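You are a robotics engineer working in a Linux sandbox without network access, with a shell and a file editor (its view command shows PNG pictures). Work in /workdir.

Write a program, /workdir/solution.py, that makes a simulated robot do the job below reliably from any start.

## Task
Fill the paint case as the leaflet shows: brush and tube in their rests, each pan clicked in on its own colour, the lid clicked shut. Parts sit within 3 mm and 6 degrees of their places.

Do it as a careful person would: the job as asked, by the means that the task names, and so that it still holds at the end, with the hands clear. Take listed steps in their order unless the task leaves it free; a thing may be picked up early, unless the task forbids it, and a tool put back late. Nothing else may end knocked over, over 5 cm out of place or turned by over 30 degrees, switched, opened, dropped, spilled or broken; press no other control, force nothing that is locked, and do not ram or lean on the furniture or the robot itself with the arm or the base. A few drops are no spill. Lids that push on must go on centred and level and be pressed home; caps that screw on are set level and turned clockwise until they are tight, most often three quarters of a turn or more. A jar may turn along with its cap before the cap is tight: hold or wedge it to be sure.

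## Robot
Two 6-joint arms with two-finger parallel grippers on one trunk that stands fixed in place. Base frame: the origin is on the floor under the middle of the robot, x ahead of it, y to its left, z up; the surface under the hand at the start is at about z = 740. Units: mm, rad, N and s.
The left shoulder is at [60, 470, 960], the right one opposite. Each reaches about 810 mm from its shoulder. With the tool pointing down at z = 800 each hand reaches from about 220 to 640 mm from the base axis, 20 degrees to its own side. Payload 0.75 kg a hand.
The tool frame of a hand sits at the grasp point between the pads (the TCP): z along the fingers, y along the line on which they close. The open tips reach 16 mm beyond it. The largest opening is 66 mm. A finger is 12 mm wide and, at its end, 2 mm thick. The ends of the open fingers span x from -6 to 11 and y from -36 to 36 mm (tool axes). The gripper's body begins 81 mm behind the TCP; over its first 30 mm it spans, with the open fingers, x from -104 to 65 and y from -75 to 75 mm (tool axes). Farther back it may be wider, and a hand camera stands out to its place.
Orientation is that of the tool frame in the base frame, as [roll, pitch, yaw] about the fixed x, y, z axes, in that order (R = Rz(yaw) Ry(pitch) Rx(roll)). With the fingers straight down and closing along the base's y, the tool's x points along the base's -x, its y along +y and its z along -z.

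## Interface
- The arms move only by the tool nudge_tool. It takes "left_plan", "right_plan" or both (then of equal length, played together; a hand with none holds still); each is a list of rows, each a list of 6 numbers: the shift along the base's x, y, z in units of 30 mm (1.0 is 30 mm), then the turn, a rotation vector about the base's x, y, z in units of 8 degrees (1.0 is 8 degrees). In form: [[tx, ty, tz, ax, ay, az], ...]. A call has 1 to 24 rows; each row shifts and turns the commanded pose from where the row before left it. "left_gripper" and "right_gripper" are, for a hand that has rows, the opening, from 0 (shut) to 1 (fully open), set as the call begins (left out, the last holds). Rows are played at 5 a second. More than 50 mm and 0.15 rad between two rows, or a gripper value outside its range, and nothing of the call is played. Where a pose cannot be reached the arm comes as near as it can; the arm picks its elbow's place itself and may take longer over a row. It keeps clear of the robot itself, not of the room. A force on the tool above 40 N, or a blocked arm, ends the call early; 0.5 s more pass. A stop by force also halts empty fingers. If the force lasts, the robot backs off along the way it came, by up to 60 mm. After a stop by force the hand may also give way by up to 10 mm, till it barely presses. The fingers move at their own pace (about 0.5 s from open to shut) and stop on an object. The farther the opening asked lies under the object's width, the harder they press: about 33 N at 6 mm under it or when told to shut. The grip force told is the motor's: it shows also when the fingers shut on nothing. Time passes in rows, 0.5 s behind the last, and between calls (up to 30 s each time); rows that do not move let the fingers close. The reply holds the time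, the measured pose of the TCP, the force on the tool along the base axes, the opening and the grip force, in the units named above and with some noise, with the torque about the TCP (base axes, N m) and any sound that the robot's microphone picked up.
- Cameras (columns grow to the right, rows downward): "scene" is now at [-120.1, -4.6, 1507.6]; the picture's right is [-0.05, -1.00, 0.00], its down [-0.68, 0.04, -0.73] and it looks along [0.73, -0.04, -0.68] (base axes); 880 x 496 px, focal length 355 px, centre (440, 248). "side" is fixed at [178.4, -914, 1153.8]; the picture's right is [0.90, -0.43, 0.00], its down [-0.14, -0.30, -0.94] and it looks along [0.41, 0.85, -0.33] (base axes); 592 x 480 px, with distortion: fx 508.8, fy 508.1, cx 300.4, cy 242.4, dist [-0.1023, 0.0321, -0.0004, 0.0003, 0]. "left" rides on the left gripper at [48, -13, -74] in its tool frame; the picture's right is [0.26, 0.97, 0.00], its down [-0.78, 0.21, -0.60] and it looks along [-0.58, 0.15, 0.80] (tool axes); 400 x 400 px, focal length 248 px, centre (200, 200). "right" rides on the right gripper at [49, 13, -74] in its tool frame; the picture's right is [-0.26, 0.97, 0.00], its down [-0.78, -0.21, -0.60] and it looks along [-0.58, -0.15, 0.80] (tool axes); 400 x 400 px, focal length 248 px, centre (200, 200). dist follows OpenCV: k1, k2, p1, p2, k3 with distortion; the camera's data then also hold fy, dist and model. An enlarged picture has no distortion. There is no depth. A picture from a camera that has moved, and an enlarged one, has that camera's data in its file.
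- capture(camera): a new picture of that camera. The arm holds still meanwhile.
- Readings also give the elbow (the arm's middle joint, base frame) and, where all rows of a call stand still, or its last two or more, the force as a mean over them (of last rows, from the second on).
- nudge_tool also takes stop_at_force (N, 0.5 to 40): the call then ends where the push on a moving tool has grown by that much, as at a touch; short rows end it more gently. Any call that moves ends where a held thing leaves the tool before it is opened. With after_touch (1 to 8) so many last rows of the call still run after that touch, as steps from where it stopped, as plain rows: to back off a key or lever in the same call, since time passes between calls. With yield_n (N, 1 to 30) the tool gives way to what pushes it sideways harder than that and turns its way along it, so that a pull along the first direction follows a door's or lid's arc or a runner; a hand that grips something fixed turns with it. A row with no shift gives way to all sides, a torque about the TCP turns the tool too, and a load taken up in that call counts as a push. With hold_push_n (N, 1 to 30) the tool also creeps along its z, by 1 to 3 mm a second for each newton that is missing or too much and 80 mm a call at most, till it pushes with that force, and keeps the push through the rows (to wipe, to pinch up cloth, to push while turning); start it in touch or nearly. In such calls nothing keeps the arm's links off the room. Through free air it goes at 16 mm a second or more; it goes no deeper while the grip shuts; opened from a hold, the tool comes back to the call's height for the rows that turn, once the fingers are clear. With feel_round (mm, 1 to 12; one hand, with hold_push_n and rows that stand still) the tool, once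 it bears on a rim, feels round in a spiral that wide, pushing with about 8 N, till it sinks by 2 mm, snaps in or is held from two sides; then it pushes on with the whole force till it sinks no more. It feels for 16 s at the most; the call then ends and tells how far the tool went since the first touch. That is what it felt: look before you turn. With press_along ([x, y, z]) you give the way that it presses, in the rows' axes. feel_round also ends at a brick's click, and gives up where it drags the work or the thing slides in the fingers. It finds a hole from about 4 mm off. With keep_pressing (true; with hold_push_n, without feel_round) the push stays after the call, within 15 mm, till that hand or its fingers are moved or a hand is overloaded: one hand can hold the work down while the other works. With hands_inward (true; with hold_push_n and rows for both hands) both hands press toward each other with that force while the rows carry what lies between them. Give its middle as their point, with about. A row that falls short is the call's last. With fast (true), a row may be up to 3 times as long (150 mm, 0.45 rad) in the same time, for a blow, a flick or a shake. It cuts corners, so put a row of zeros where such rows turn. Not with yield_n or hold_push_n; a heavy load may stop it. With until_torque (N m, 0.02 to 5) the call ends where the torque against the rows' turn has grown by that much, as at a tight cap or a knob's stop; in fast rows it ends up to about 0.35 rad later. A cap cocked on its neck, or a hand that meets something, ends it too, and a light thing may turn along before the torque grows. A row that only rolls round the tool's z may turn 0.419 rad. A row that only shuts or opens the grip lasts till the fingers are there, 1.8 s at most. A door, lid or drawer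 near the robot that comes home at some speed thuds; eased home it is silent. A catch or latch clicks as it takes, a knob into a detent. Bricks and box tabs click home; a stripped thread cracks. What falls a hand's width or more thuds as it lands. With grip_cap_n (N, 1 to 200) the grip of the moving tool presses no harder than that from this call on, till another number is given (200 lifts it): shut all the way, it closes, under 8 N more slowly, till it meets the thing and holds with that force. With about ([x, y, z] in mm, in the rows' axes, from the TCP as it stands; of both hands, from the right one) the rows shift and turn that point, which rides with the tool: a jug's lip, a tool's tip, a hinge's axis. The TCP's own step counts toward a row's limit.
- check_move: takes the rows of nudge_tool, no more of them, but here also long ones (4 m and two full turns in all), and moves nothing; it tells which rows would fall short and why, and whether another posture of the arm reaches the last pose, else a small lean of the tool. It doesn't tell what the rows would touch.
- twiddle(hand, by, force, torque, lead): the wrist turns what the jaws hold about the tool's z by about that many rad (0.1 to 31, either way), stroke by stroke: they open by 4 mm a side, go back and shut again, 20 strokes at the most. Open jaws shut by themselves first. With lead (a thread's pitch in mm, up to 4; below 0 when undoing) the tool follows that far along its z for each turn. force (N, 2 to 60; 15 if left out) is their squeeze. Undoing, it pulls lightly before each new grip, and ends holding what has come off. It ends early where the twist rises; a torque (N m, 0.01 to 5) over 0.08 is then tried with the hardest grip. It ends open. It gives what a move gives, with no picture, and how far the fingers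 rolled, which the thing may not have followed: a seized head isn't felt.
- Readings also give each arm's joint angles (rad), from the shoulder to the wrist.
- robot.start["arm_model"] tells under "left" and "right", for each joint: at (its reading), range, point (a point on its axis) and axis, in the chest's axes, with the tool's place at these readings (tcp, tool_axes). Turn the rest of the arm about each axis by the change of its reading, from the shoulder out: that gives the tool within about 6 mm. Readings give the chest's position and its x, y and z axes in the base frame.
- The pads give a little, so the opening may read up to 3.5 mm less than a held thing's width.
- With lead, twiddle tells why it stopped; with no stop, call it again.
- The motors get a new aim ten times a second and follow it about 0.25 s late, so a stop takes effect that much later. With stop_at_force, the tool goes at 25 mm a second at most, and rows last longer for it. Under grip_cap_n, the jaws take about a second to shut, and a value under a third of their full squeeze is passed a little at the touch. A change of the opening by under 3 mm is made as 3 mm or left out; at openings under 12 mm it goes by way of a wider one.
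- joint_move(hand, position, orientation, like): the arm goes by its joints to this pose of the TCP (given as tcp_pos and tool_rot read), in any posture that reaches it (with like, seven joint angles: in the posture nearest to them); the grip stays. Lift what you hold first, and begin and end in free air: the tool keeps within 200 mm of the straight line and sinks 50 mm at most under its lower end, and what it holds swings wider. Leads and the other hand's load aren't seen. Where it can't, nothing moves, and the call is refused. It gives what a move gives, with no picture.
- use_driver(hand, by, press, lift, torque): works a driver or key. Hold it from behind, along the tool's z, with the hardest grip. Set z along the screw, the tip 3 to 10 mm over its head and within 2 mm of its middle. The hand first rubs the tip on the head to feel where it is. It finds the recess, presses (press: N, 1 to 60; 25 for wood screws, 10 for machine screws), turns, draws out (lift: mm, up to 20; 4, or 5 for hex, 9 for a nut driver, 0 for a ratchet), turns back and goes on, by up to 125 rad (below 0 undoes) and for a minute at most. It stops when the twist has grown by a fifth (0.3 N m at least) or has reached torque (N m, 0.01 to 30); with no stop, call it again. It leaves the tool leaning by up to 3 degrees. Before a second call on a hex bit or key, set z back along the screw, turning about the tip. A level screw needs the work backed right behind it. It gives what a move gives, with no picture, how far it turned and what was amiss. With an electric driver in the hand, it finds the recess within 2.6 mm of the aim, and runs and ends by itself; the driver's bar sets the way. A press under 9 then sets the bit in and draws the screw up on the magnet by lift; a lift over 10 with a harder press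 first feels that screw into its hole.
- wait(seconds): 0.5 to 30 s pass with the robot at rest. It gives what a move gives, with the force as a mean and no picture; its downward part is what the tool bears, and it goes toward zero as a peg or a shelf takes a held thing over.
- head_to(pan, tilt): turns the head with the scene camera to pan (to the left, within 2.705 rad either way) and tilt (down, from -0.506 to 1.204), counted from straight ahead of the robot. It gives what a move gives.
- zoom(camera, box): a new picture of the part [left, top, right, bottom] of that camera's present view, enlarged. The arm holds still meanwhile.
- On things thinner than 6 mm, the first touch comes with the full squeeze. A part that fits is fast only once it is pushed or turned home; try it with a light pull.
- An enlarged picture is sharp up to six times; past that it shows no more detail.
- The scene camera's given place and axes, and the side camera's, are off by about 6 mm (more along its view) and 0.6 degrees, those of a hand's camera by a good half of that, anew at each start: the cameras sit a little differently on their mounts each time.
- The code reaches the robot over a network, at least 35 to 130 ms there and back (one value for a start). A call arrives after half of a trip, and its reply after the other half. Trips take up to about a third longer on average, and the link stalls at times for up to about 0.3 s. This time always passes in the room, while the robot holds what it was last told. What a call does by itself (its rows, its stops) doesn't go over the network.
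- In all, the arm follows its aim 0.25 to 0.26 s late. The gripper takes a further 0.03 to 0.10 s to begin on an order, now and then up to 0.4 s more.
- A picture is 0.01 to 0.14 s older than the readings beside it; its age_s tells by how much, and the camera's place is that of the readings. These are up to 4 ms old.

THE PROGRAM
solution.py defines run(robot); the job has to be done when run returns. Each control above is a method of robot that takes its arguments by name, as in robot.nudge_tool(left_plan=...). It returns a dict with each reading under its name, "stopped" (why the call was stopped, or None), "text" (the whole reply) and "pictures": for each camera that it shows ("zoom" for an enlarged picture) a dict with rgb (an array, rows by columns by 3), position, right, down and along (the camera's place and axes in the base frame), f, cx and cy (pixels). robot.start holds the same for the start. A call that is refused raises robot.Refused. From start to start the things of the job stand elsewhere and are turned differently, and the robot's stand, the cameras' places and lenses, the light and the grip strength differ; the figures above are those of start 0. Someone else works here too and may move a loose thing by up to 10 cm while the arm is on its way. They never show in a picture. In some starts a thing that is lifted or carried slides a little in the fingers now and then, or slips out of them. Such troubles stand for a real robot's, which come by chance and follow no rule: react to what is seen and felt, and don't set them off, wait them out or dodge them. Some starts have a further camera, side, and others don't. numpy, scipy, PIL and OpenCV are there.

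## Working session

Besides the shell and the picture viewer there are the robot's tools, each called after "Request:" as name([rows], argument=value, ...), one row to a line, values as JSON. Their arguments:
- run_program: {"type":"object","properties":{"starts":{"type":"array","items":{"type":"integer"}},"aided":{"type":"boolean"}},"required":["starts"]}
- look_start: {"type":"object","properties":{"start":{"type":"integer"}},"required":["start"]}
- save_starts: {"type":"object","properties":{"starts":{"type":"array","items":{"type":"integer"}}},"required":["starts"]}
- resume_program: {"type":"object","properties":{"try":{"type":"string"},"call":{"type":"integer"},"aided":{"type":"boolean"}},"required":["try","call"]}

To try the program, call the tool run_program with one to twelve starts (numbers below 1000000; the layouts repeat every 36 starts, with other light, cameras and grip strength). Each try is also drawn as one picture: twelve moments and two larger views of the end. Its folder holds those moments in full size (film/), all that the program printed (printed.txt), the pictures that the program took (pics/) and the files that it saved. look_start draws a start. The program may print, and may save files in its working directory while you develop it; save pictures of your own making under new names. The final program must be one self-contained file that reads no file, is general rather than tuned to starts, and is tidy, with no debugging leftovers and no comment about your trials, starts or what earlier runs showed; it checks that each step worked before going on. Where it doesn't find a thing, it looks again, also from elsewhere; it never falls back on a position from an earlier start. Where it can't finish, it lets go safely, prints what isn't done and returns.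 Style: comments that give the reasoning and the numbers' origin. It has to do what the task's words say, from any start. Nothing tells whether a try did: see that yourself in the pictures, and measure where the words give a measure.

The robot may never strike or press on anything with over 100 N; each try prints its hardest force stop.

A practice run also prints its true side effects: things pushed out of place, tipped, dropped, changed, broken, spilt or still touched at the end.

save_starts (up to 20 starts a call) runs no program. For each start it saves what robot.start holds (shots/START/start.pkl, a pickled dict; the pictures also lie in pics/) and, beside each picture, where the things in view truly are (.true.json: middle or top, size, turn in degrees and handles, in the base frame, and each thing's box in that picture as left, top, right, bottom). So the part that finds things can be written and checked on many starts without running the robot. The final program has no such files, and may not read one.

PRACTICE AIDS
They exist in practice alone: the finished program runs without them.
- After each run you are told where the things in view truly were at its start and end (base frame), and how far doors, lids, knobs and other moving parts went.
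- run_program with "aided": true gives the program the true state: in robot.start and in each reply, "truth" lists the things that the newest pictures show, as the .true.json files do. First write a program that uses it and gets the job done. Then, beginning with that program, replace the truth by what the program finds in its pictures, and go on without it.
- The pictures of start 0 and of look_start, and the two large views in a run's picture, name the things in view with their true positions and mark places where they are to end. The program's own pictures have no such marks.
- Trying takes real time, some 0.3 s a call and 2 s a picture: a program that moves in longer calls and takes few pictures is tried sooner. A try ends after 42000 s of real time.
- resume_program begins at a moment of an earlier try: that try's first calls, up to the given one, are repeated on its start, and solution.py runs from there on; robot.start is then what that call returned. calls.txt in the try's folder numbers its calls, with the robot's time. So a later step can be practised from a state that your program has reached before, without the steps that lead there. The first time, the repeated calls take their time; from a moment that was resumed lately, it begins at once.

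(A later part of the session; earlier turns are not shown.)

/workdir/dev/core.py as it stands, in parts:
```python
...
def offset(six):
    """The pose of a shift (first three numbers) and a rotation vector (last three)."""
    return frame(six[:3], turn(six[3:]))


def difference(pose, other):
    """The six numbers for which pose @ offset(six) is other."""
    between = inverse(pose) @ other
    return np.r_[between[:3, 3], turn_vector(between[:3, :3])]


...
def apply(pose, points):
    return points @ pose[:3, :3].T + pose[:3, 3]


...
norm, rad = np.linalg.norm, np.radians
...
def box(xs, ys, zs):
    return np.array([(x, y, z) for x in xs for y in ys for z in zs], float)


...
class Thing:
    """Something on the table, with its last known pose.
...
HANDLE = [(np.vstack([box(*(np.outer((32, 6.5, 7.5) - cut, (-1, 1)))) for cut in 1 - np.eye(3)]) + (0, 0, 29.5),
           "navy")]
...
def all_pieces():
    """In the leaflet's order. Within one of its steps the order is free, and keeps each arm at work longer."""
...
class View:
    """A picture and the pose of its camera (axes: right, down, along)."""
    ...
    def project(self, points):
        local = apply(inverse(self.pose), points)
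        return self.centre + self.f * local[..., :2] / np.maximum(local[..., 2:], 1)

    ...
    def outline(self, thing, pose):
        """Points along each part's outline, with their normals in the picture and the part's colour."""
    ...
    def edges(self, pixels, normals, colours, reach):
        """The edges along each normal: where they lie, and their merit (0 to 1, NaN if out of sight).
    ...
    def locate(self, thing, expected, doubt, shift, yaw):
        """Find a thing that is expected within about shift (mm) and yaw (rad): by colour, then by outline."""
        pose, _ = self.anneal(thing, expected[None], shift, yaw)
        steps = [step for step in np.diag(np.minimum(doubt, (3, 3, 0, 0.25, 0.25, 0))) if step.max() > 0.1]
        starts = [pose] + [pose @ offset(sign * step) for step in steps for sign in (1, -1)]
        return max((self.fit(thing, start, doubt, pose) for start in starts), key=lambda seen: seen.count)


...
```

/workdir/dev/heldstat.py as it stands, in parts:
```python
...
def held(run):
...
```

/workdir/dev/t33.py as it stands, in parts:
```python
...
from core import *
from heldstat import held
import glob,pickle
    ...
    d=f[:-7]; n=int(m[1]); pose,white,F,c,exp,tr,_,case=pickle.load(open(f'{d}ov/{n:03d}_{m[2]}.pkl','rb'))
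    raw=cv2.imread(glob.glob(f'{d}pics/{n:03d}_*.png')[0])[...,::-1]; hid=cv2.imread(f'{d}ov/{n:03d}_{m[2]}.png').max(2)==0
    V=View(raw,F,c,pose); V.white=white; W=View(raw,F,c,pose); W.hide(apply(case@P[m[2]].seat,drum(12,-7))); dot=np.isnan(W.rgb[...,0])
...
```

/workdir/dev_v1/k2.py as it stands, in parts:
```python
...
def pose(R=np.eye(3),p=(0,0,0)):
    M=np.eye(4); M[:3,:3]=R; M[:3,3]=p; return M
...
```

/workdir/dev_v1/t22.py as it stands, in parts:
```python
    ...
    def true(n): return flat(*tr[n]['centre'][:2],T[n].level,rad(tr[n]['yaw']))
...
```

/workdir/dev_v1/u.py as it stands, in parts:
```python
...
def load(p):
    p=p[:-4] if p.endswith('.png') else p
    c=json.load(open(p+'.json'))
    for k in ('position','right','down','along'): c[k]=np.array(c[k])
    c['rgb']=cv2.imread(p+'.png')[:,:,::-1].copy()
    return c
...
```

```bash
cd /workdir && cat dev/lowstat.py; cat dev/heldstat.py; python3 dev/lowstat.py 021 | cut -c1-170 | head -70
```

```text
import sys,re,glob,numpy as np
# one line per try at lowering: result, z at 7 N, last force, lateral reading
for f in sorted(glob.glob(f'/workdir/runs/{sys.argv[1]}_start*/log.txt')):
    out=[];P=[];pop=False;last=None
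    for l in open(f):
        m=re.search(r'press (\d+) \[(.*?)\] \[(.*?)\]',l)
        if m: P.append((int(m[1]),np.array(m[2].split(),float),np.array(m[3].split(),float)))
        if 'pop' in l and 'REPLY' in l: pop=True
        m=re.search(r'lower (\w+) (True|False)',l)
        if m and P:
            p=P[min(1,len(P)-1)]
            out.append((f"{m[1]}:" if m[1]!=last else '')+f"{'+' if m[2]=='True' else 'P' if pop else '-'}{p[1][2]:.1f}/{P[-1][2][2]:.0f}"); P=[];pop=False;last=m[1]
    print(f.split('/')[3][4:],*out)
import sys,re,glob,pickle,numpy as np
np.set_printoptions(precision=1,suppress=True,linewidth=200)
R=re.compile(r'(\d+)  locate (\w+) (\w+) share (\S+) n (\d+) moved \[(.*?)\] \[(.*?)\] at \[(.*?)\] (\S+) true \(\[(.*?)\], (\S+), (\d+)\)')
A=lambda s:np.array(s.replace(',',' ').split(),float)
def held(run):
  for f in sorted(glob.glob(f'/workdir/runs/{run}_start*/log.txt')):
    L=open(f).read().split('\n'); fresh=False; off=None
    for i,l in enumerate(L):
        if re.search(r'grip \w+ 0 ',l): fresh=True
        m=R.match(l)
        if m and m[2]=='case': off=A(m[10])-A(m[8])-(0,0,1.5)
        if m and m[3]=='HELD':
            c=[R.match(k) for k in L[i:i+4]]; c=[k for k in c if k and k[2]=='case']; o=A(c[0][10])-A(c[0][8])-(0,0,1.5) if c else off
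            t=A(m[10])-o-(0,0,18.5*(m[2]=='lid')); yield f,m,fresh,t; fresh=False
if __name__=='__main__':
  E={}
  for f,m,fresh,t in held(sys.argv[1]):
    if not fresh: continue
    exp=pickle.load(open(f.replace('log.txt',f'ov/{int(m[1]):03d}_{m[2]}.pkl'),'rb'))[4]; d=exp[:3,:3].T@(t-exp[:3,3]); e=exp[:3,:3].T@(t-A(m[8]))
    E.setdefault(f.split('/')[3],[]).append(np.r_[d,e])
    if np.linalg.norm(d)>3.3 or int(m[12])>2 or float(m[4])<0.5: print(f.split('/')[3][9:],m[1],m[2],'true-expected',d,'true-fit',e,'tilt',m[12],'share',m[4])
  for k,v in E.items(): print(k,len(v),'median',np.median(v,0),'mad',1.48*np.median(abs(v-np.median(v,0)),0))
start0 red:+2.0/18 yellow:+1.1/20 orange:-0.8/24 -7.2/-1 -1.7/31 -0.3/32 -3.0/32 -1.3/31 -1.3/30 -5.3/13 -6.4/12 -5.8/14 --0.6/26 -5.9/13 -6.3/13 -6.1/12 --0.7/24 --0.5/2
start13 red:+-0.3/18 yellow:-5.0/14 +0.1/19 orange:+0.9/24 blue:+0.7/21 purple:+0.6/15 pink:+0.2/19 green:+1.2/16 teal:+1.6/21 brown:+1.1/25 grey:+-0.9/16 white:+0.0/19 b
start16 red:+1.2/17 yellow:+1.7/18 orange:-0.5/24 --2.9/27 --3.8/27 --3.9/26 -0.3/22 +-0.4/16 blue:+-0.4/15 purple:+1.2/20 pink:+0.8/18 green:+1.2/17 teal:+1.4/22 brown:+
start2 red:+1.0/18 yellow:+0.7/18 orange:+2.3/24 blue:+0.2/19 purple:+1.1/19 pink:+1.5/15 green:+1.2/18 teal:--9.2/22 --4.7/22 -2.8/22 --3.0/22 +1.1/19 brown:+1.7/24 grey
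start20 red:+1.2/25 yellow:+0.5/20 orange:+0.9/17 blue:+0.5/19 purple:+0.6/21 pink:+0.8/16 green:+0.8/15 teal:+-0.1/18 brown:+0.7/20 grey:-4.6/16 +-0.5/21 white:-3.8/12 +
start22 red:+0.3/18 yellow:+0.6/19 orange:+1.5/17 blue:+1.4/21 purple:--8.6/23 --0.7/26 --8.2/23 -1.7/20 --8.3/23 --8.4/22 --0.5/22
start33 red:+0.4/22 yellow:-1.7/24 --8.7/25 --11.7/20 --10.4/24 -1.6/26 --1.0/35 --0.7/30 --7.8/27 -1.3/27 --0.7/26 --1.3/28 --5.2/28 --0.5/29 -0.6/27 --0.5/25 --2.9/27 -
start4
```

```bash
cd /workdir && cat > dev/raw.py <<'E'
import glob,functools
@functools.lru_cache(None)
def index(d):
    calls=[int(l.split()[0]) for l in open(d+'/calls.txt') if l.split()[-1] in('capture','zoom')]
    pics=[p for p in sorted(glob.glob(d+'/pics/*.png'),key=lambda p:int(p.split('/')[-1].split('_')[0])) if not p.split('/')[-1].startswith('000_')]
    return dict(zip(calls,pics)),len(calls),len(pics)
def raw(d,n): return index(d.rstrip('/'))[0][n]
E
python3 - <<'E'
import sys; sys.path.insert(0,'/workdir/dev')
from raw import *
for d in sorted(glob.glob('/workdir/runs/021_*')): print(d,index(d)[1:])
E
sed -i "s#cv2.imread(glob.glob(f'{d}pics/{n:03d}_\*.png')\[0\])#cv2.imread(rawpic(d,n))#; s#^from heldstat import held#from heldstat import held\nfrom raw import raw as rawpic#" dev/t33.py && timeout 550 python3 dev/t33.py
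```

```text
/workdir/runs/021_start0 (103, 103)
/workdir/runs/021_start13 (83, 83)
/workdir/runs/021_start16 (113, 113)
/workdir/runs/021_start2 (92, 92)
/workdir/runs/021_start20 (93, 93)
/workdir/runs/021_start22 (102, 102)
/workdir/runs/021_start33 (210, 210)
/workdir/runs/021_start4 (86, 86)
expected 70 med [-0.2 -0.1  1. ] sd [1.05, 1.11, 1.06] share pct [1.0, 1.0, 1.0, 1.0]
fit b0 k0 mask False 70 med [-0.2  0.   1.2] sd [1.01, 1.14, 0.74] share pct [0.26, 0.69, 0.8, 0.85]
fit b0 k0 mask True 70 med [-0.1 -0.   1.1] sd [0.95, 1.13, 0.74] share pct [0.28, 0.69, 0.79, 0.84]
fit b0 k1.5 mask False 70 med [-0.2 -0.   1.2] sd [1.01, 1.14, 0.74] share pct [0.43, 0.73, 0.82, 0.87]
fit b0 k1.5 mask True 70 med [-0.1 -0.1  1.1] sd [0.96, 1.14, 0.73] share pct [0.46, 0.73, 0.82, 0.86]
fit b0.3 k1 mask False 70 med [-0.2 -0.   1.2] sd [1.01, 1.16, 0.74] share pct [0.24, 0.74, 0.82, 0.87]
fit b0.3 k1 mask True 70 med [-0.1 -0.1  1.1] sd [0.95, 1.14, 0.74] share pct [0.42, 0.75, 0.83, 0.85]
fit b0.6 k0 mask False 70 med [-0.3 -0.   1.2] sd [1.01, 1.15, 0.74] share pct [0.27, 0.74, 0.82, 0.87]
fit b0.6 k0 mask True 70 med [-0.1 -0.1  1.1] sd [0.96, 1.14, 0.74] share pct [0.45, 0.73, 0.82, 0.85]
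```

```bash
cd /workdir && cat runs/021_*/log.txt | grep REPLY | sed -E 's/^[0-9]+ +//; s/-?[0-9]+(\.[0-9]+)?/N/g' | cut -c1-330 | sort | uniq -c | sort -rn | head -20; grep -n -A40 "put_in lid" runs/021_start20/log.txt | cut -c1-190 | grep -v "press" | head -60
```

```text
     55 REPLY nudge_tool None ['heard: snap']
      2 REPLY nudge_tool stopped in row N (left hand): the held thing left the tool; the commanded pose is now the measured one ['stopped in row N (left hand): the held thing left the tool; the commanded pose is now the measured one']
      2 REPLY nudge_tool None ["left hand out of reach, approached as far as the arm can: row N (row N: the arm would meet the robot's body; short by N mm and N rad)"]
445:536 == put_in lid t 951.7
446-536  move right 0.0 [319.5  10.6 746.9]
447-540  locate lid LYING share 0.97 n 67 moved [-4.3  5.8 -0.7] [-0.  -0.   0.4] at [ 540.8 -469.6  743.3] 179.1 true ([545.0, -465.0, 762.0], 0.0, 0)
448-540  locate lid FALLEN share 0.99 n 70 moved [-8.   6.3 -1.8] [1.1 9.3 0.7] at [ 544.5 -470.2  742.2] 179.5 true ([545.0, -465.0, 762.0], 0.0, 0)
449-540  move right 0.0 [319.5  10.6 746.9]
450-541  settle right 0.7 [-0.   0.5  0.5] F [-3.5 -0.2 -0.5] lean 0 at [ 540.8 -469.6  786.3]
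451-542  settle right 1.3 [1.  0.3 0.7] F [ 3.5 -0.7 -0.6] lean 0 at [ 540.8 -469.6  770.3]
452-543  grip right 0 -> 13.3 F [3.4 0.2 0.6]
453-546  locate lid HELD share 0.77 n 54 moved [ 2.7 -0.9 -1.7] [ 0.2  0.1 -0.1] at [319.5  12.8 773.4] 88.8 true ([318.0, 7.0, 796.0], 90.0, 0)
454-546  locate lid SLID share 0.77 n 55 moved [ 3.7 -0.7 -3.2] [ 0.9  0.2 -0.1] at [319.4  13.8 771.9] 88.8 true ([318.0, 7.0, 796.0], 90.0, 0)
455-546  locate case LYING share 0.77 n 147 moved [-0.1 -0.7 -0. ] [ 0.  -0.3 -0.1] at [318.8  10.7 746.9] -91.1 true ([318.0, 9.0, 747.0], -90.0, 0)
456-550  settle right 3.3 [ 0.3  0.  -3.2] F [ 3.   5.6 -1.6] lean 0 at [318.    9.  785.3]
466-561  lower lid False [ 0.7  0.1 -2.1] [-3.3 -6.  -0.9]
467-563  locate lid HELD share 0.84 n 58 moved [ 0. -0. -0.] [ 0.1 -0.1 -0.1] at [318.8  10.7 770. ] 88.6 true ([317.0, 5.0, 793.0], 90.0, 1)
468-563  locate lid SLID share 0.75 n 54 moved [ 1.8  0.1 -1.6] [ 0.8 -1.7  0.3] at [318.7  12.4 768.4] 89.0 true ([317.0, 5.0, 793.0], 90.0, 1)
469-563  locate case LYING share 0.78 n 153 moved [-0.2 -0.4  0.2] [ 0.  -0.1  0.4] at [318.4  10.9 747.1] -90.7 true ([318.0, 9.0, 747.0], -90.0, 0)
470-567  settle right 2.3 [ 0.2  0.3 -2.3] F [ 0.4  1.8 -1.5] lean 0 at [317.5   9.3 785.6]
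480-578  lower lid False [ 1.3 -1.  -2.4] [-1.5 -5.  -1.2]
481-580  locate lid HELD share 0.79 n 57 moved [-0.1  0.   0.2] [ 0.1 -0.1 -0. ] at [318.    9.9 769.7] 89.3 true ([317.0, 5.0, 793.0], 90.0, 1)
482-580  locate lid SLID share 0.79 n 57 moved [ 1.1  0.3 -0.3] [ 0.6 -4.5  0.8] at [317.7  11.1 769.2] 90.0 true ([317.0, 5.0, 793.0], 90.0, 1)
483-580  locate case LYING share 0.87 n 170 moved [ 0.5  0.2 -0.1] [-0.  -0.1 -0.3] at [318.6  10.4 747. ] -91.1 true ([318.0, 9.0, 747.0], -90.0, 0)
484-584  settle right 3.0 [-0.2  0.7 -2.9] F [ 1.9  3.6 -1.7] lean 0 at [317.7   9.  785.3]
--
522:628 == put_in lid t 1087.8
523-628  move right 0.0 [319.4  10.2 746.4]
524-632  locate lid LYING share 1.00 n 69 moved [-4.6  5.2 -1.1] [-0.  -0.   0.3] at [ 539.3 -468.4  742.2] 179.0 true ([543.0, -464.0, 762.0], 0.0, 0)
525-632  locate lid FALLEN share 1.00 n 69 moved [-3.1  4.7 -1.4] [-0.9 -0.1  0.3] at [ 537.9 -467.9  741.9] 179.0 true ([543.0, -464.0, 762.0], 0.0, 0)
526-632  move right 0.0 [319.4  10.2 746.4]
527-633  settle right 0.3 [-0.   0.2 -0.2] F [-2.3 -0.4 -0.4] lean 0 at [ 539.3 -468.4  785.2]
528-634  settle right 1.2 [ 1.1  0.1 -0.3] F [ 3.   0.4 -0.5] lean 0 at [ 539.3 -468.4  769.2]
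529-635  grip right 0 -> 13.3 F [ 3.8 -0.5  0.7]
530-638  locate lid HELD share 0.70 n 51 moved [-0.  -0.7  0.7] [ 0.  -0.2  0.3] at [320.3  10.2 773.8] 89.3 true ([319.0, 6.0, 796.0], 90.0, 0)
531-638  locate lid SLID share 0.85 n 60 moved [ 1.1 -0.7 -0.1] [ 0.4 -2.4  0.6] at [320.2  11.3 773.1] 89.5 true ([319.0, 6.0, 796.0], 90.0, 0)
532-638  locate case LYING share 0.74 n 143 moved [ 0.1 -1.1  0.4] [ 0.  -0.1 -0. ] at [318.3  10.1 746.7] -91.1 true ([318.0, 9.0, 747.0], -90.0, 0)
533-642  settle right 1.7 [ 0.4  0.7 -1.5] F [ 1.2  3.6 -1.3] lean 2 at [317.6  11.1 782.5]
543-653  lower lid False [ 0.4  1.2 -3.1] [-1.2 -0.8  0.7]
544-655  locate lid HELD share 0.77 n 55 moved [0.5 0.  0.3] [ 0.  -0.1 -0.2] at [317.8   9.5 772.5] 88.8 true ([316.0, 6.0, 795.0], 89.0, 1)
545-655  locate lid SLID share 0.81 n 59 moved [ 1.3  0.1 -0.1] [ 0.3 -3.5  0.2] at [317.8  10.3 772.2] 89.3 true ([316.0, 6.0, 795.0], 89.0, 1)
546-655  locate case LYING share 0.79 n 155 moved [ 0.6 -0.6 -0.1] [-0.  -0.1  0. ] at [317.7   9.6 746.7] -91.1 true ([317.0, 8.0, 747.0], -90.0, 0)
547-659  settle right 3.1 [ 0.8 -1.5 -2.6] F [ 0.8  2.3 -2. ] lean 2 at [317.   10.2 782.2]
553-666    REPLY nudge_tool None ['heard: snap']
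555-667  lower lid True [ 0.9 -0.2 -4.5] [2.3 5.7 2.1]
556-668  grip right 20 -> 20.3 F [ 2.3  5.9 -0.4]
557-670  grip right 27.3 -> 27.3 F [-0.4 -0.9 -0.3]
558-673 ## 673 The case is filled and shut.
559-674 VERDICT ['tube [-3.3 -1.   0. ]'] ['tube [-3.3 -1.   0. ] 0', 'brush [-3.  0.  0.] -1']
```

```bash
cd /workdir && python3 - <<'E'
import sys; sys.path.insert(0,'/workdir/dev')
from raw import *
import cv2,numpy as np
d='/workdir/runs/021_start20'
ims=[cv2.resize(cv2.imread(raw(d,n)),None,fx=2,fy=2,interpolation=cv2.INTER_CUBIC) for n in (540,546)]
cv2.imwrite('pics/a.png',np.hstack(ims))
E
python3 - <<'E'
import json
for t in json.load(open('/workdir/shots/20/pics/000_scene.true.json')):
    if 'lid' in str(t.get('name')) or 'case' in str(t.get('name')): print(t)
E
```

```text
Traceback (most recent call last):
  File "<stdin>", line 3, in <module>
AttributeError: 'str' object has no attribute 'get'
```

View /workdir/pics/a.png

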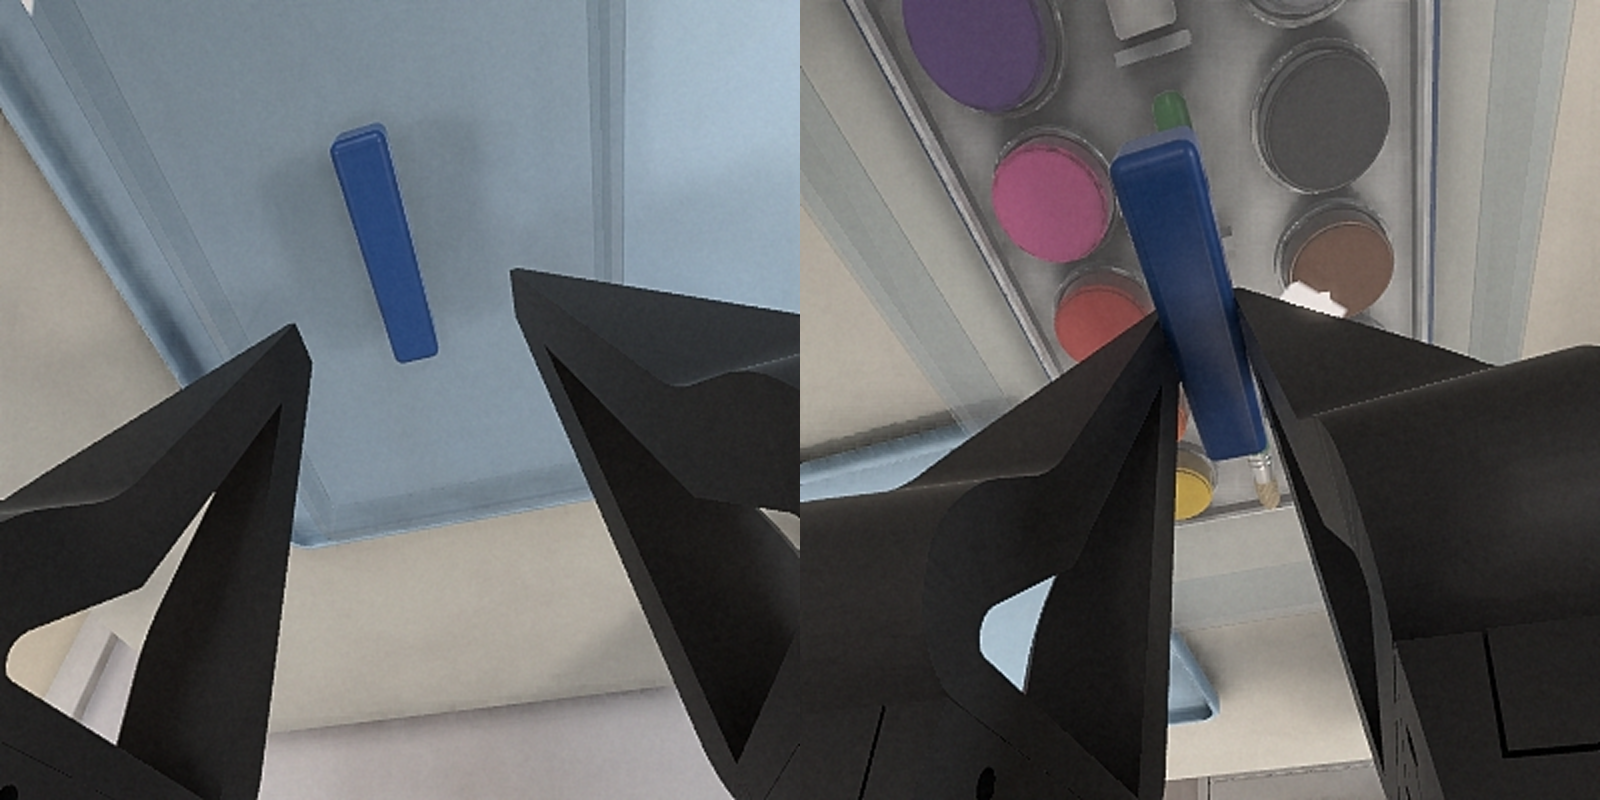

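```bash
cd /workdir && python3 - <<'E'
import json
d=json.load(open('/workdir/shots/20/pics/000_scene.true.json'))
print(d.keys() if isinstance(d,dict) else len(d))
L=[v for v in d.values() if isinstance(v,list)][0]
for t in L:
    if any(k in t['name'] for k in('lid','case','brush','tube','red')): print(t)
E
for s in 2 13; do grep -A28 "put_in lid" runs/021_start$s/log.txt | cut -c1-170 | grep -v "FALLEN\|SLID\|move r\|move l"; done
```

```text
dict_keys(['time_s', 'things'])
{'name': 'paint case', 'centre': [547.0, -85.0, 747.0], 'size': [256.0, 134.0, 15.0], 'yaw': 28.0, 'tilt': 0, 'foot_top_z': [740.0, 755.0], 'box': [367, 205, 448, 271]}
{'name': 'short brush', 'centre': [641.0, 250.0, 754.0], 'size': [152.0, 10.0, 10.0], 'yaw': -89.0, 'tilt': 0, 'foot_top_z': [749.0, 759.0], 'box': [271, 225, 321, 237]}
{'name': 'paint tube', 'centre': [568.0, 102.0, 751.0], 'size': [66.0, 14.0, 14.0], 'yaw': 112.0, 'tilt': 0, 'foot_top_z': [744.0, 758.0], 'box': [335, 234, 356, 247]}
{'name': 'red paint pan', 'centre': [477.0, 180.0, 751.0], 'size': [30.0, 30.0, 14.0], 'yaw': 6.0, 'tilt': 0, 'foot_top_z': [744.0, 758.0], 'box': [315, 263, 326, 274]}
{'name': 'case lid', 'centre': [545.0, -465.0, 762.0], 'size': [256.0, 134.0, 37.0], 'yaw': 0.0, 'tilt': 0, 'foot_top_z': [744.0, 781.0], 'box': [487, 184, 553, 246]}
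649 == put_in lid t 1088.3
652  locate lid LYING share 0.91 n 63 moved [-4.2  1.5 -0.6] [-0.1 -0.   0.5] at [ 559.4 -477.   743.4] -174.4 true ([550.0, -486.0, 762.0], 5.0, 0)
656  settle right 1.9 [0.7 1.8 0.1] F [3.2 0.4 0.7] lean 0 at [ 559.4 -477.   786.4]
660  settle right 3.0 [-0.8 -0.6 -2.9] F [-0.2  0.1 -1.5] lean 0 at [ 559.4 -477.   770.4]
660 ## 660 Setback: something is in the fingers' way.
661  grip right 31.1 -> 31.0 F [ 3.5  0.  -0.7]
666 == survey {'tray': [526, 171], 'lid': [555, -476], 'case': [377, -57]}
666    off {'lid': 11, 'case': 6}
666  slide None
668  locate case LYING share 0.97 n 117 moved [-0.6  1.5  0.5] [ 0.  -0.1 -0.2] at [376.9 -55.4 746.5] -2.6 true ([374.0, -62.0, 747.0], -3.0, 0)
668  locate tube LYING share 0.78 n 65 moved [ 0.7 -0.5 -0.4] [-0.  -0.   0.4] at [460.8 -59.7 755.3] -2.2 true ([457.0, -66.0, 755.0], -3.0, 23)
668  inspect tube True
670  locate case LYING share 0.94 n 239 moved [ 0.6 -1.4  0.4] [-0.2  0.3  0.2] at [377.4 -56.8 746.9] -2.4 true ([374.0, -62.0, 747.0], -3.0, 0)
670  locate brush LYING share 0.96 n 88 moved [0.8 0.1 0. ] [ 0.  -0.   0.1] at [339.3 -55.1 756.1] -2.3 true ([336.0, -59.0, 755.0], -3.0, 65)
670  inspect brush True
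670 == put_in lid t 1124.3
673  locate lid LYING share 1.00 n 69 moved [-3.2  1.6 -0.5] [-0.1 -0.   0.4] at [ 558.4 -477.2  743.5] -174.4 true ([550.0, -486.0, 762.0], 5.0, 0)
677  settle right 3.4 [-0.6 -0.3 -3.3] F [ 0.5 -0.4 -1.2] lean 0 at [ 558.4 -477.2  786.5]
678  settle right 1.1 [-0.1 -0.3 -1. ] F [ 2.3 -0.4 -0.5] lean 0 at [ 558.4 -477.2  770.5]
679  grip right 0 -> 13.3 F [ 0.5 -0.2  0.1]
682  locate lid HELD share 0.74 n 51 moved [ 1.9 -0.3 -1.9] [-0.1  0.1 -0.8] at [379.6 -58.1 772.9] -3.1 true ([374.0, -63.0, 794.0], -3.0, 0)
682  locate case LYING share 0.77 n 130 moved [-0.2  0.3  0.7] [-0.1  0.1 -0.1] at [377.2 -56.4 747.6] -2.5 true ([374.0, -62.0, 747.0], -3.0, 0)
686  settle right 0.6 [-0.3  0.1 -0.6] F [-0.3 -0.7 -1.5] lean 0 at [375.2 -56.  784.6]
688   press 3 [ 0.6 -0.5 -0.2] [0.3 0.5 2.5] 13.3
689   press 7 [ 0.3 -1.  -1.9] [1.3 0.2 7. ] 13.3
690   press 11 [ 0.4 -1.1 -2.2] [ 3.8  3.  11.3] 13.3
691   press 14 [ 0.6 -1.1 -2.3] [ 1.8  0.5 16. ] 13.3
692   press 17 [ 0.6 -1.1 -2.4] [ 1.1  0.4 18.2] 13.3
693    REPLY nudge_tool None ['heard: snap']
693   press 20 [ 1.  -0.7 -3.4] [ 1.4 -0.4 19.3] 13.3
694  lower lid True [ 0.8 -0.3 -3.7] [-1.9 -3.3 -0.1]
695  grip right 20 -> 20.3 F [ 1.8  1.8 -0.4]
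697  grip right 27.3 -> 27.3 F [1.2 2.3 0.1]
700 ## 700 The case is filled and shut.
701 VERDICT ok ['tube [-0.2  0.3  0. ] 0', 'brush [0.9 1.  0. ] 0']
512 == put_in lid t 917.1
516  locate lid LYING share 0.96 n 68 moved [ 2.   1.1 -1.9] [0.  0.  0.2] at [ 594.4 -294.8  742.1] 6.6 true ([593.0, -292.0, 762.0], -174.0, 0)
520  settle right 2.0 [ 1.1 -0.3 -1.6] F [5.7 1.5 0. ] lean 0 at [ 594.4 -294.8  785.1]
521  settle right 1.1 [ 0.4  0.1 -1. ] F [ 2.   0.7 -0.1] lean 0 at [ 594.4 -294.8  769.1]
522  grip right 0 -> 13.3 F [ 3.5  1.7 -0.2]
525  locate lid HELD share 0.88 n 53 moved [ 1.2 -0.9 -1.4] [ 0.  -0.   0.2] at [337.9  15.8 773.4] 88.1 true ([335.0, 15.0, 794.0], -93.0, 0)
525  locate case LYING share 0.63 n 118 moved [ 0.4 -0.3  2.2] [ 0.   0.1 -0.3] at [339.1  15.5 748.2] 87.6 true ([337.0, 17.0, 747.0], 87.0, 0)
529  settle right 1.5 [ 0.3  0.2 -1.5] F [ 1.8  3.5 -1. ] lean 0 at [338.3  14.7 784.7]
531   press 3 [ 1.4  0.5 -0.4] [2.9 4.7 2.3] 13.3
532   press 7 [ 0.8 -0.2 -2.3] [ 0.5 -0.1  6. ] 13.3
533   press 11 [ 0.8 -0.3 -3. ] [0.4 1.  9.9] 13.3
534   press 14 [ 0.8 -0.3 -3.1] [ 3.9  3.4 16.1] 13.3
535   press 17 [ 0.7 -0.3 -3.4] [ 3.8  8.5 17.5] 13.3
536    REPLY nudge_tool None ['heard: snap']
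536   press 20 [ 0.9 -0.  -4.1] [ 3.1  6.5 19.8] 13.3
537  lower lid True [ 1.  -0.1 -4.1] [3.1 5.1 1.7]
538  grip right 20 -> 20.1 F [ 2.9  2.7 -0.5]
540  grip right 27.1 -> 27.3 F [-1.8 -2.4 -1.6]
543 ## 543 The case is filled and shut.
544 VERDICT ok ['tube [0.8 0.4 0. ] 0', 'brush [ 1. -1.  0.] 0']
```

```bash
cd /workdir && cat > dev/t34.py <<'E'
import sys; sys.path.insert(0,'/workdir/dev')
from core import *
from raw import raw
import pickle
ims=[]
lid=all_pieces()[-1]
for s,n in (20,540),(20,546),(2,673),(2,682),(13,516),(13,525):
    d=f'/workdir/runs/021_start{s}'; pose,white,F,c,exp,tr,_,case=pickle.load(open(f'{d}/ov/{n:03d}_lid.pkl','rb'))
    rgb=cv2.imread(raw(d,n)); V=View(rgb[...,::-1],F,c,pose); V.white=white
    r=V.locate(lid,exp,(10,10,3,.004,.004,.1),3,.02); px=V.project(apply(r.pose,HANDLE[0][0])); m=px.mean(0).astype(int); z=4
    im=cv2.resize(rgb,None,fx=z,fy=z,interpolation=cv2.INTER_CUBIC); im=np.clip(im*1.5,0,255).astype(np.uint8)
    for p in V.project(apply(r.pose,box((-32,32),(-6.5,6.5),(22,37)))): cv2.circle(im,tuple((p*z).astype(int).tolist()),2,(0,255,255),-1)
    ims.append(im[max(0,m[1]-100)*z:,(m[0]-35)*z:(m[0]+40)*z][:850]); ims[-1]=np.pad(ims[-1],((0,850-len(ims[-1])),(0,0),(0,0)))
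    print(s,n,difference(exp,r.pose)[:3].round(1))
cv2.imwrite('/workdir/pics/a.png',np.hstack(ims))
E
python3 dev/t34.py
```

```text
20 540 [-5.4  6.  -2.3]
20 546 [ 1.8 -0.7 -1.1]
2 673 [-4.7  1.8 -3. ]
2 682 [ 4.   0.1 -4.4]
13 516 [ 2.9  0.9 -4.1]
13 525 [ 4.  -1.7 -4.5]
```

View /workdir/pics/a.png

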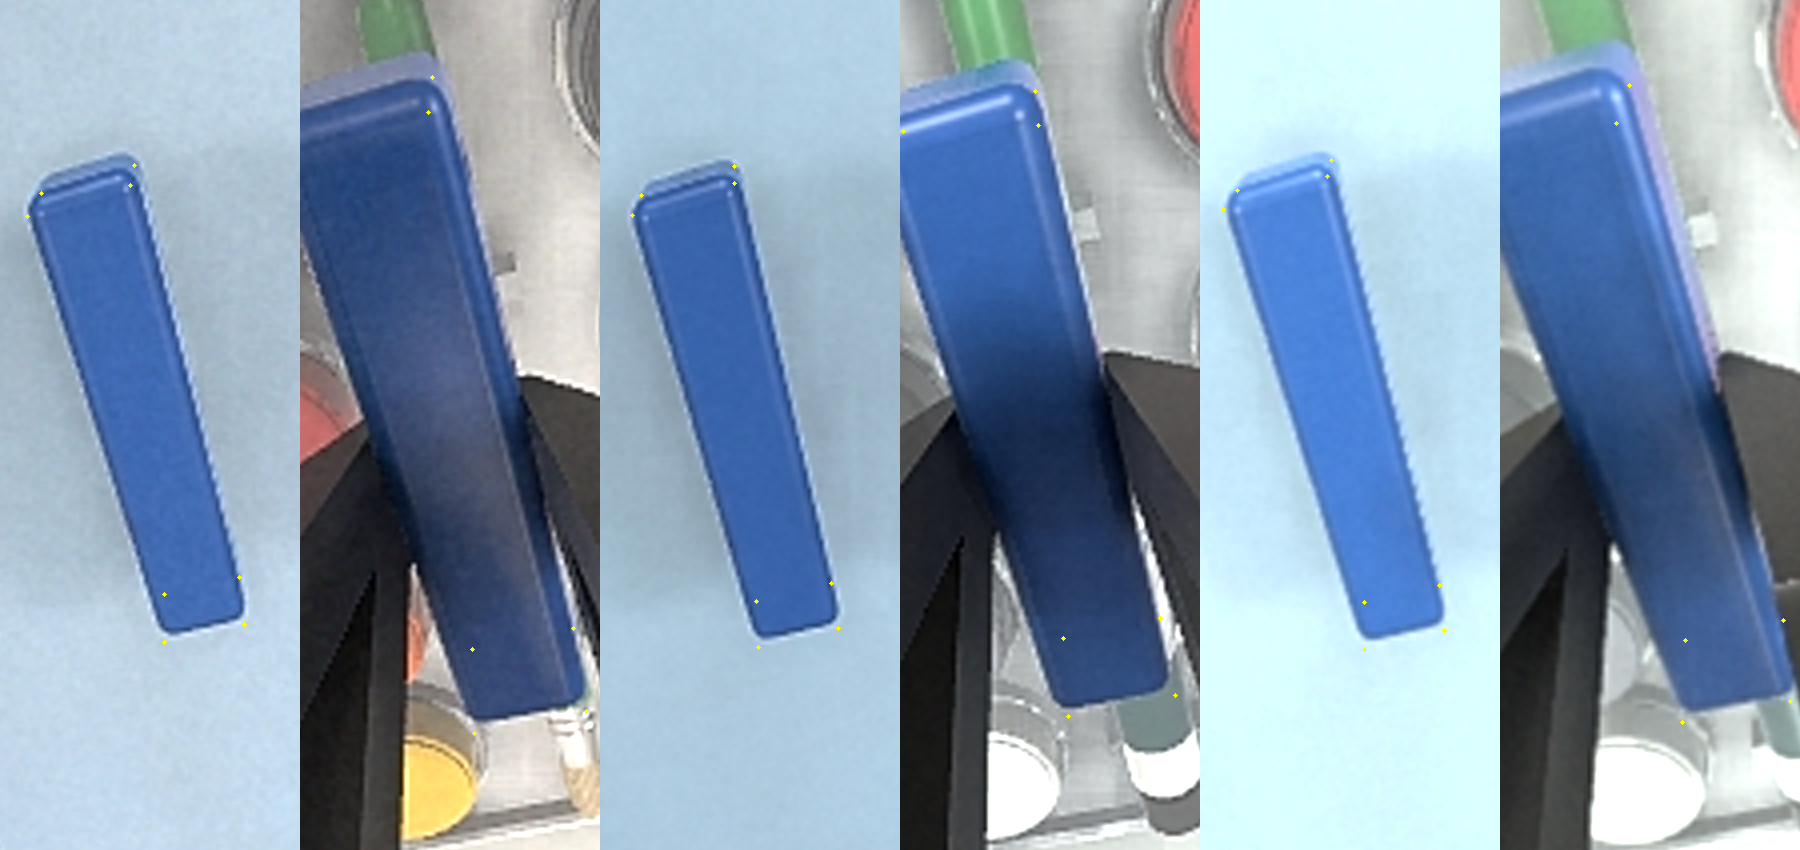

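```bash
cd /workdir && cat > dev/t35.py <<'E'
import sys; sys.path.insert(0,'/workdir/dev')
from core import *
from raw import raw
from heldstat import held
import pickle
np.set_printoptions(precision=2,suppress=True,linewidth=160)
def bar(L,W,H,r,top=37):
    d=np.array([(x,y,z) for x in(0,.6,1) for y in(0,.6,1) for z in(0,.6,1) if max(x,y,z)==1]); d/=norm(d,axis=1,keepdims=True)
    return np.vstack([s*(np.array([L,W,H])/2-r+r*d) for s in box((-1,1),(-1,1),(-1,1))])+(0,0,top-H/2)
T={(f.split('start')[1].split('/')[0],int(m[1])):t for f,m,fr,t in held('021') if m[2]=='lid'}
D=[]
for s,n in [('20',540),('20',632),('2',673),('2',652),('13',516)]+list(T):
    d=f'/workdir/runs/021_start{s}'; pose,white,F,c,exp,tr,_,case=pickle.load(open(f'{d}/ov/{n:03d}_lid.pkl','rb'))
    V=View(cv2.imread(raw(d,n))[...,::-1],F,c,pose); V.white=white; V.rgb[cv2.imread(f'{d}/ov/{n:03d}_lid.png').max(2)==0]=np.nan
    t=Thing('lid',[(bar(62,13,8,2),'navy')]); e=exp.copy(); e[2,3]=T[s,n][2]+.5 if (s,n) in T else 744
    r=V.locate(t,e,(10,10,1,.004,.004,.1),3,.02)
    P,N,C=V.outline(t,r.pose); px=V.project(apply(r.pose,P)); where,merit=V.edges(px,N,C,4); merit=np.nan_to_num(merit); k=merit.argmax(1); ok=merit.max(1)>.4
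    pts=(px+N*where[np.arange(len(k)),k][:,None])[ok]; p=r.pose.copy(); p[2,3]=e[2,3]; D.append((V,p,pts,T.get((s,n)),s,n))
def res(x):
    B=bar(*x[:4]); out=[]
    for (V,p,pts,*_),v in zip(D,x[4:].reshape(-1,6)):
        px=V.project(apply(p@offset(v),B)); h=px[cv2.convexHull(px.astype(np.float32),returnPoints=False)[:,0]]; sd=np.roll(h,-1,0)-h; nn=sd[:,::-1]*(1,-1)/(norm(sd,axis=1,keepdims=True)+1e-9)
        out+=[(pts@nn.T-(h*nn).sum(1)).max(1)/.5,v/(10,10,1.2,.01,.01,.1)]
    return np.concatenate(out)
r=least_squares(res,np.r_[62,13,8,2,np.zeros(6*len(D))],loss='soft_l1',x_scale='jac',diff_step=None,max_nfev=40)
print(r.x[:4],np.median(abs(r.fun)))
for (V,p,pts,t,s,n),v in zip(D,r.x[4:].reshape(-1,6)): print(s,n,len(pts),v[2].round(1),'' if t is None else (p[:3,:3].T@(t-(p@offset(v))[:3,3])).round(1))
E
timeout 550 python3 dev/t35.py
```

```text
[62.25 13.6   4.32  2.16] 0.3269874458407571
20 540 67 3.6 
20 632 67 3.3 
2 673 67 1.5 
2 652 67 1.9 
13 516 69 0.1 
13 525 47 -4.0 [-2.3  0.3  3.5]
2 682 57 -1.3 [0.4 0.  0.8]
20 546 50 -0.2 [ 0.5 -0.2 -0.3]
20 563 56 -2.4 [-0.8  1.   1.9]
20 580 52 -2.6 [-0.9 -0.5  2.1]
20 597 56 -2.0 [-0.3  0.4  1.4]
20 638 50 -2.0 [-1.   0.2  1.5]
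20 655 53 -2.5 [-0.3  0.4  2. ]
```

```bash
cd /workdir && for f in runs/021_*/log.txt; do grep -q "left the tool" $f && { echo $f; grep -B7 -A14 -m1 "left the tool" $f | cut -c1-185 | grep -v "SLID\|FALLEN"; }; done
```

```text
runs/021_start0/log.txt
54  move left 1.6 [321.8 -66.  755. ]
59  locate tube LYING share 0.72 n 77 moved [ 0.3  3.6 -1.6] [-0.   0.1 -0.5] at [647.3 217.6 750.9] -11.5 true ([649.0, 213.0, 751.0], -12.0, 0)
59  move left 3.2 [321.8 -66.  755. ]
61  settle left 1.3 [0.5 0.2 1.2] F [-7.1  2.7  0.3] lean 15 at [644.  218.3 763.5]
62  settle left 1.2 [-0.3 -0.2  1.2] F [-7.3  2.8  0.2] lean 15 at [648.1 217.5 748. ]
63  grip left 0 -> 11.5 F [-5.   1.3  1.4]
64    REPLY nudge_tool stopped in row 3 (left hand): the held thing left the tool; the commanded pose is now the measured one ['stopped in row 3 (left hand): the held thing left the too
64 ## 64 Setback: the left arm stopped: stopped in row 3 (left hand): the held thing left the tool; the commanded pose is now the measured one.
65  grip left 7.0 -> 5.9 F [ 1.3 -0.9  0. ]
70 == survey {'tray': [580, -375], 'tube': [647, 212], 'brush': [698, 316], 'red': [498, 266], 'yellow': [561, 342], 'orange': [602, -293], 'blue': [480, -283], 'purple': [555, 247], 'p
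70    off {'tube': 3, 'brush': 2, 'red': 3, 'yellow': 2, 'orange': 1, 'blue': 1, 'purple': 2, 'pink': 2, 'green': 2, 'teal': 2, 'brown': 1, 'grey': 2, 'white': 2, 'black': 2, 'lid': 1, 
70  slide None
70 == put_in tube t 132.6
70  move left 1.8 [321.8 -66.  755. ]
73  locate tube LYING share 0.71 n 75 moved [ 0.2  3.1 -1.3] [-0.   0.1 -0.4] at [647.7 215.4 751.2] -11.6 true ([650.0, 211.0, 751.0], -12.0, 11)
73  move left 2.7 [321.8 -66.  755. ]
74  settle left 1.2 [ 0.3 -0.2  1.1] F [-3.3  2.2  0.5] lean 15 at [644.4 216.1 763.8]
75  settle left 0.5 [ 0.2 -0.4  0. ] F [-0.3 -0.4  0.2] lean 15 at [648.4 215.2 748.3]
76  grip left 0 -> 12.9 F [ 9.3 -3.5  1.7]
79  locate tube HELD share 0.64 n 71 moved [ 0.9  0.  -0.5] [0.  0.2 0.1] at [320.3 -67.6 778.4] -118.9 true ([322.0, -67.0, 777.0], -119.0, 18)
runs/021_start33/log.txt
990  move left 1.3 [305.  -61.7 753. ]
991  settle left 1.0 [-0.6  0.6 -0.6] F [-1.9  1.5 -0.7] lean 9 at [562.  275.  774.3]
992  settle left 0.8 [-0.2  0.8 -0.1] F [-2.6  1.2 -0.7] lean 9 at [564.2 273.9 758.5]
993  grip left 0 -> 28.6 F [-3.4  0.9  0.3]
996  locate yellow HELD share 0.73 n 46 moved [ 1.  -1.1 -0.8] [ 0.1  0.1 -0.3] at [302.5 -61.7 776.2] -67.2 true ([308.0, -63.0, 773.0], 7.0, 178)
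996  locate case LYING share 0.97 n 89 moved [-0.6  0.4  1.2] [-0.2 -0.1  0. ] at [335.8  34.4 747.1] 92.9 true ([340.0, 34.0, 747.0], 93.0, 0)
997    REPLY nudge_tool stopped in row 4 (left hand): the held thing left the tool; the commanded pose is now the measured one ['stopped in row 4 (left hand): the held thing left the to
997 ## 997 Setback: the left arm stopped: stopped in row 4 (left hand): the held thing left the tool; the commanded pose is now the measured one.
998  grip left 7.0 -> 5.9 F [ 0.3  0.  -0.6]
1003 == survey {'tray': [568, -405], 'yellow': None, 'orange': [595, -314], 'blue': [464, -322], 'purple': [566, 179], 'pink': [621, 227], 'green': [623, 273], 'teal': [495, 273], 'brow
1003    off {'orange': 7, 'blue': 5, 'purple': 6, 'pink': 7, 'green': 7, 'teal': 5, 'brown': 6, 'grey': 8, 'white': 6, 'black': 5, 'lid': 8, 'case': 4}
1003  slide None
1003 == put_in yellow t 1633.7
1005  spot yellow None [309.0, -63.0, 753.0]
1009  spot yellow None [309.0, -63.0, 753.0]
1011  spot yellow None [309.0, -63.0, 753.0]
1013  spot yellow None [309.0, -63.0, 753.0]
1015  spot yellow None [309.0, -63.0, 753.0]
1017  spot yellow None [309.0, -63.0, 753.0]
1021  spot yellow None [309.0, -63.0, 753.0]
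1023  spot yellow None [309.0, -63.0, 753.0]
```

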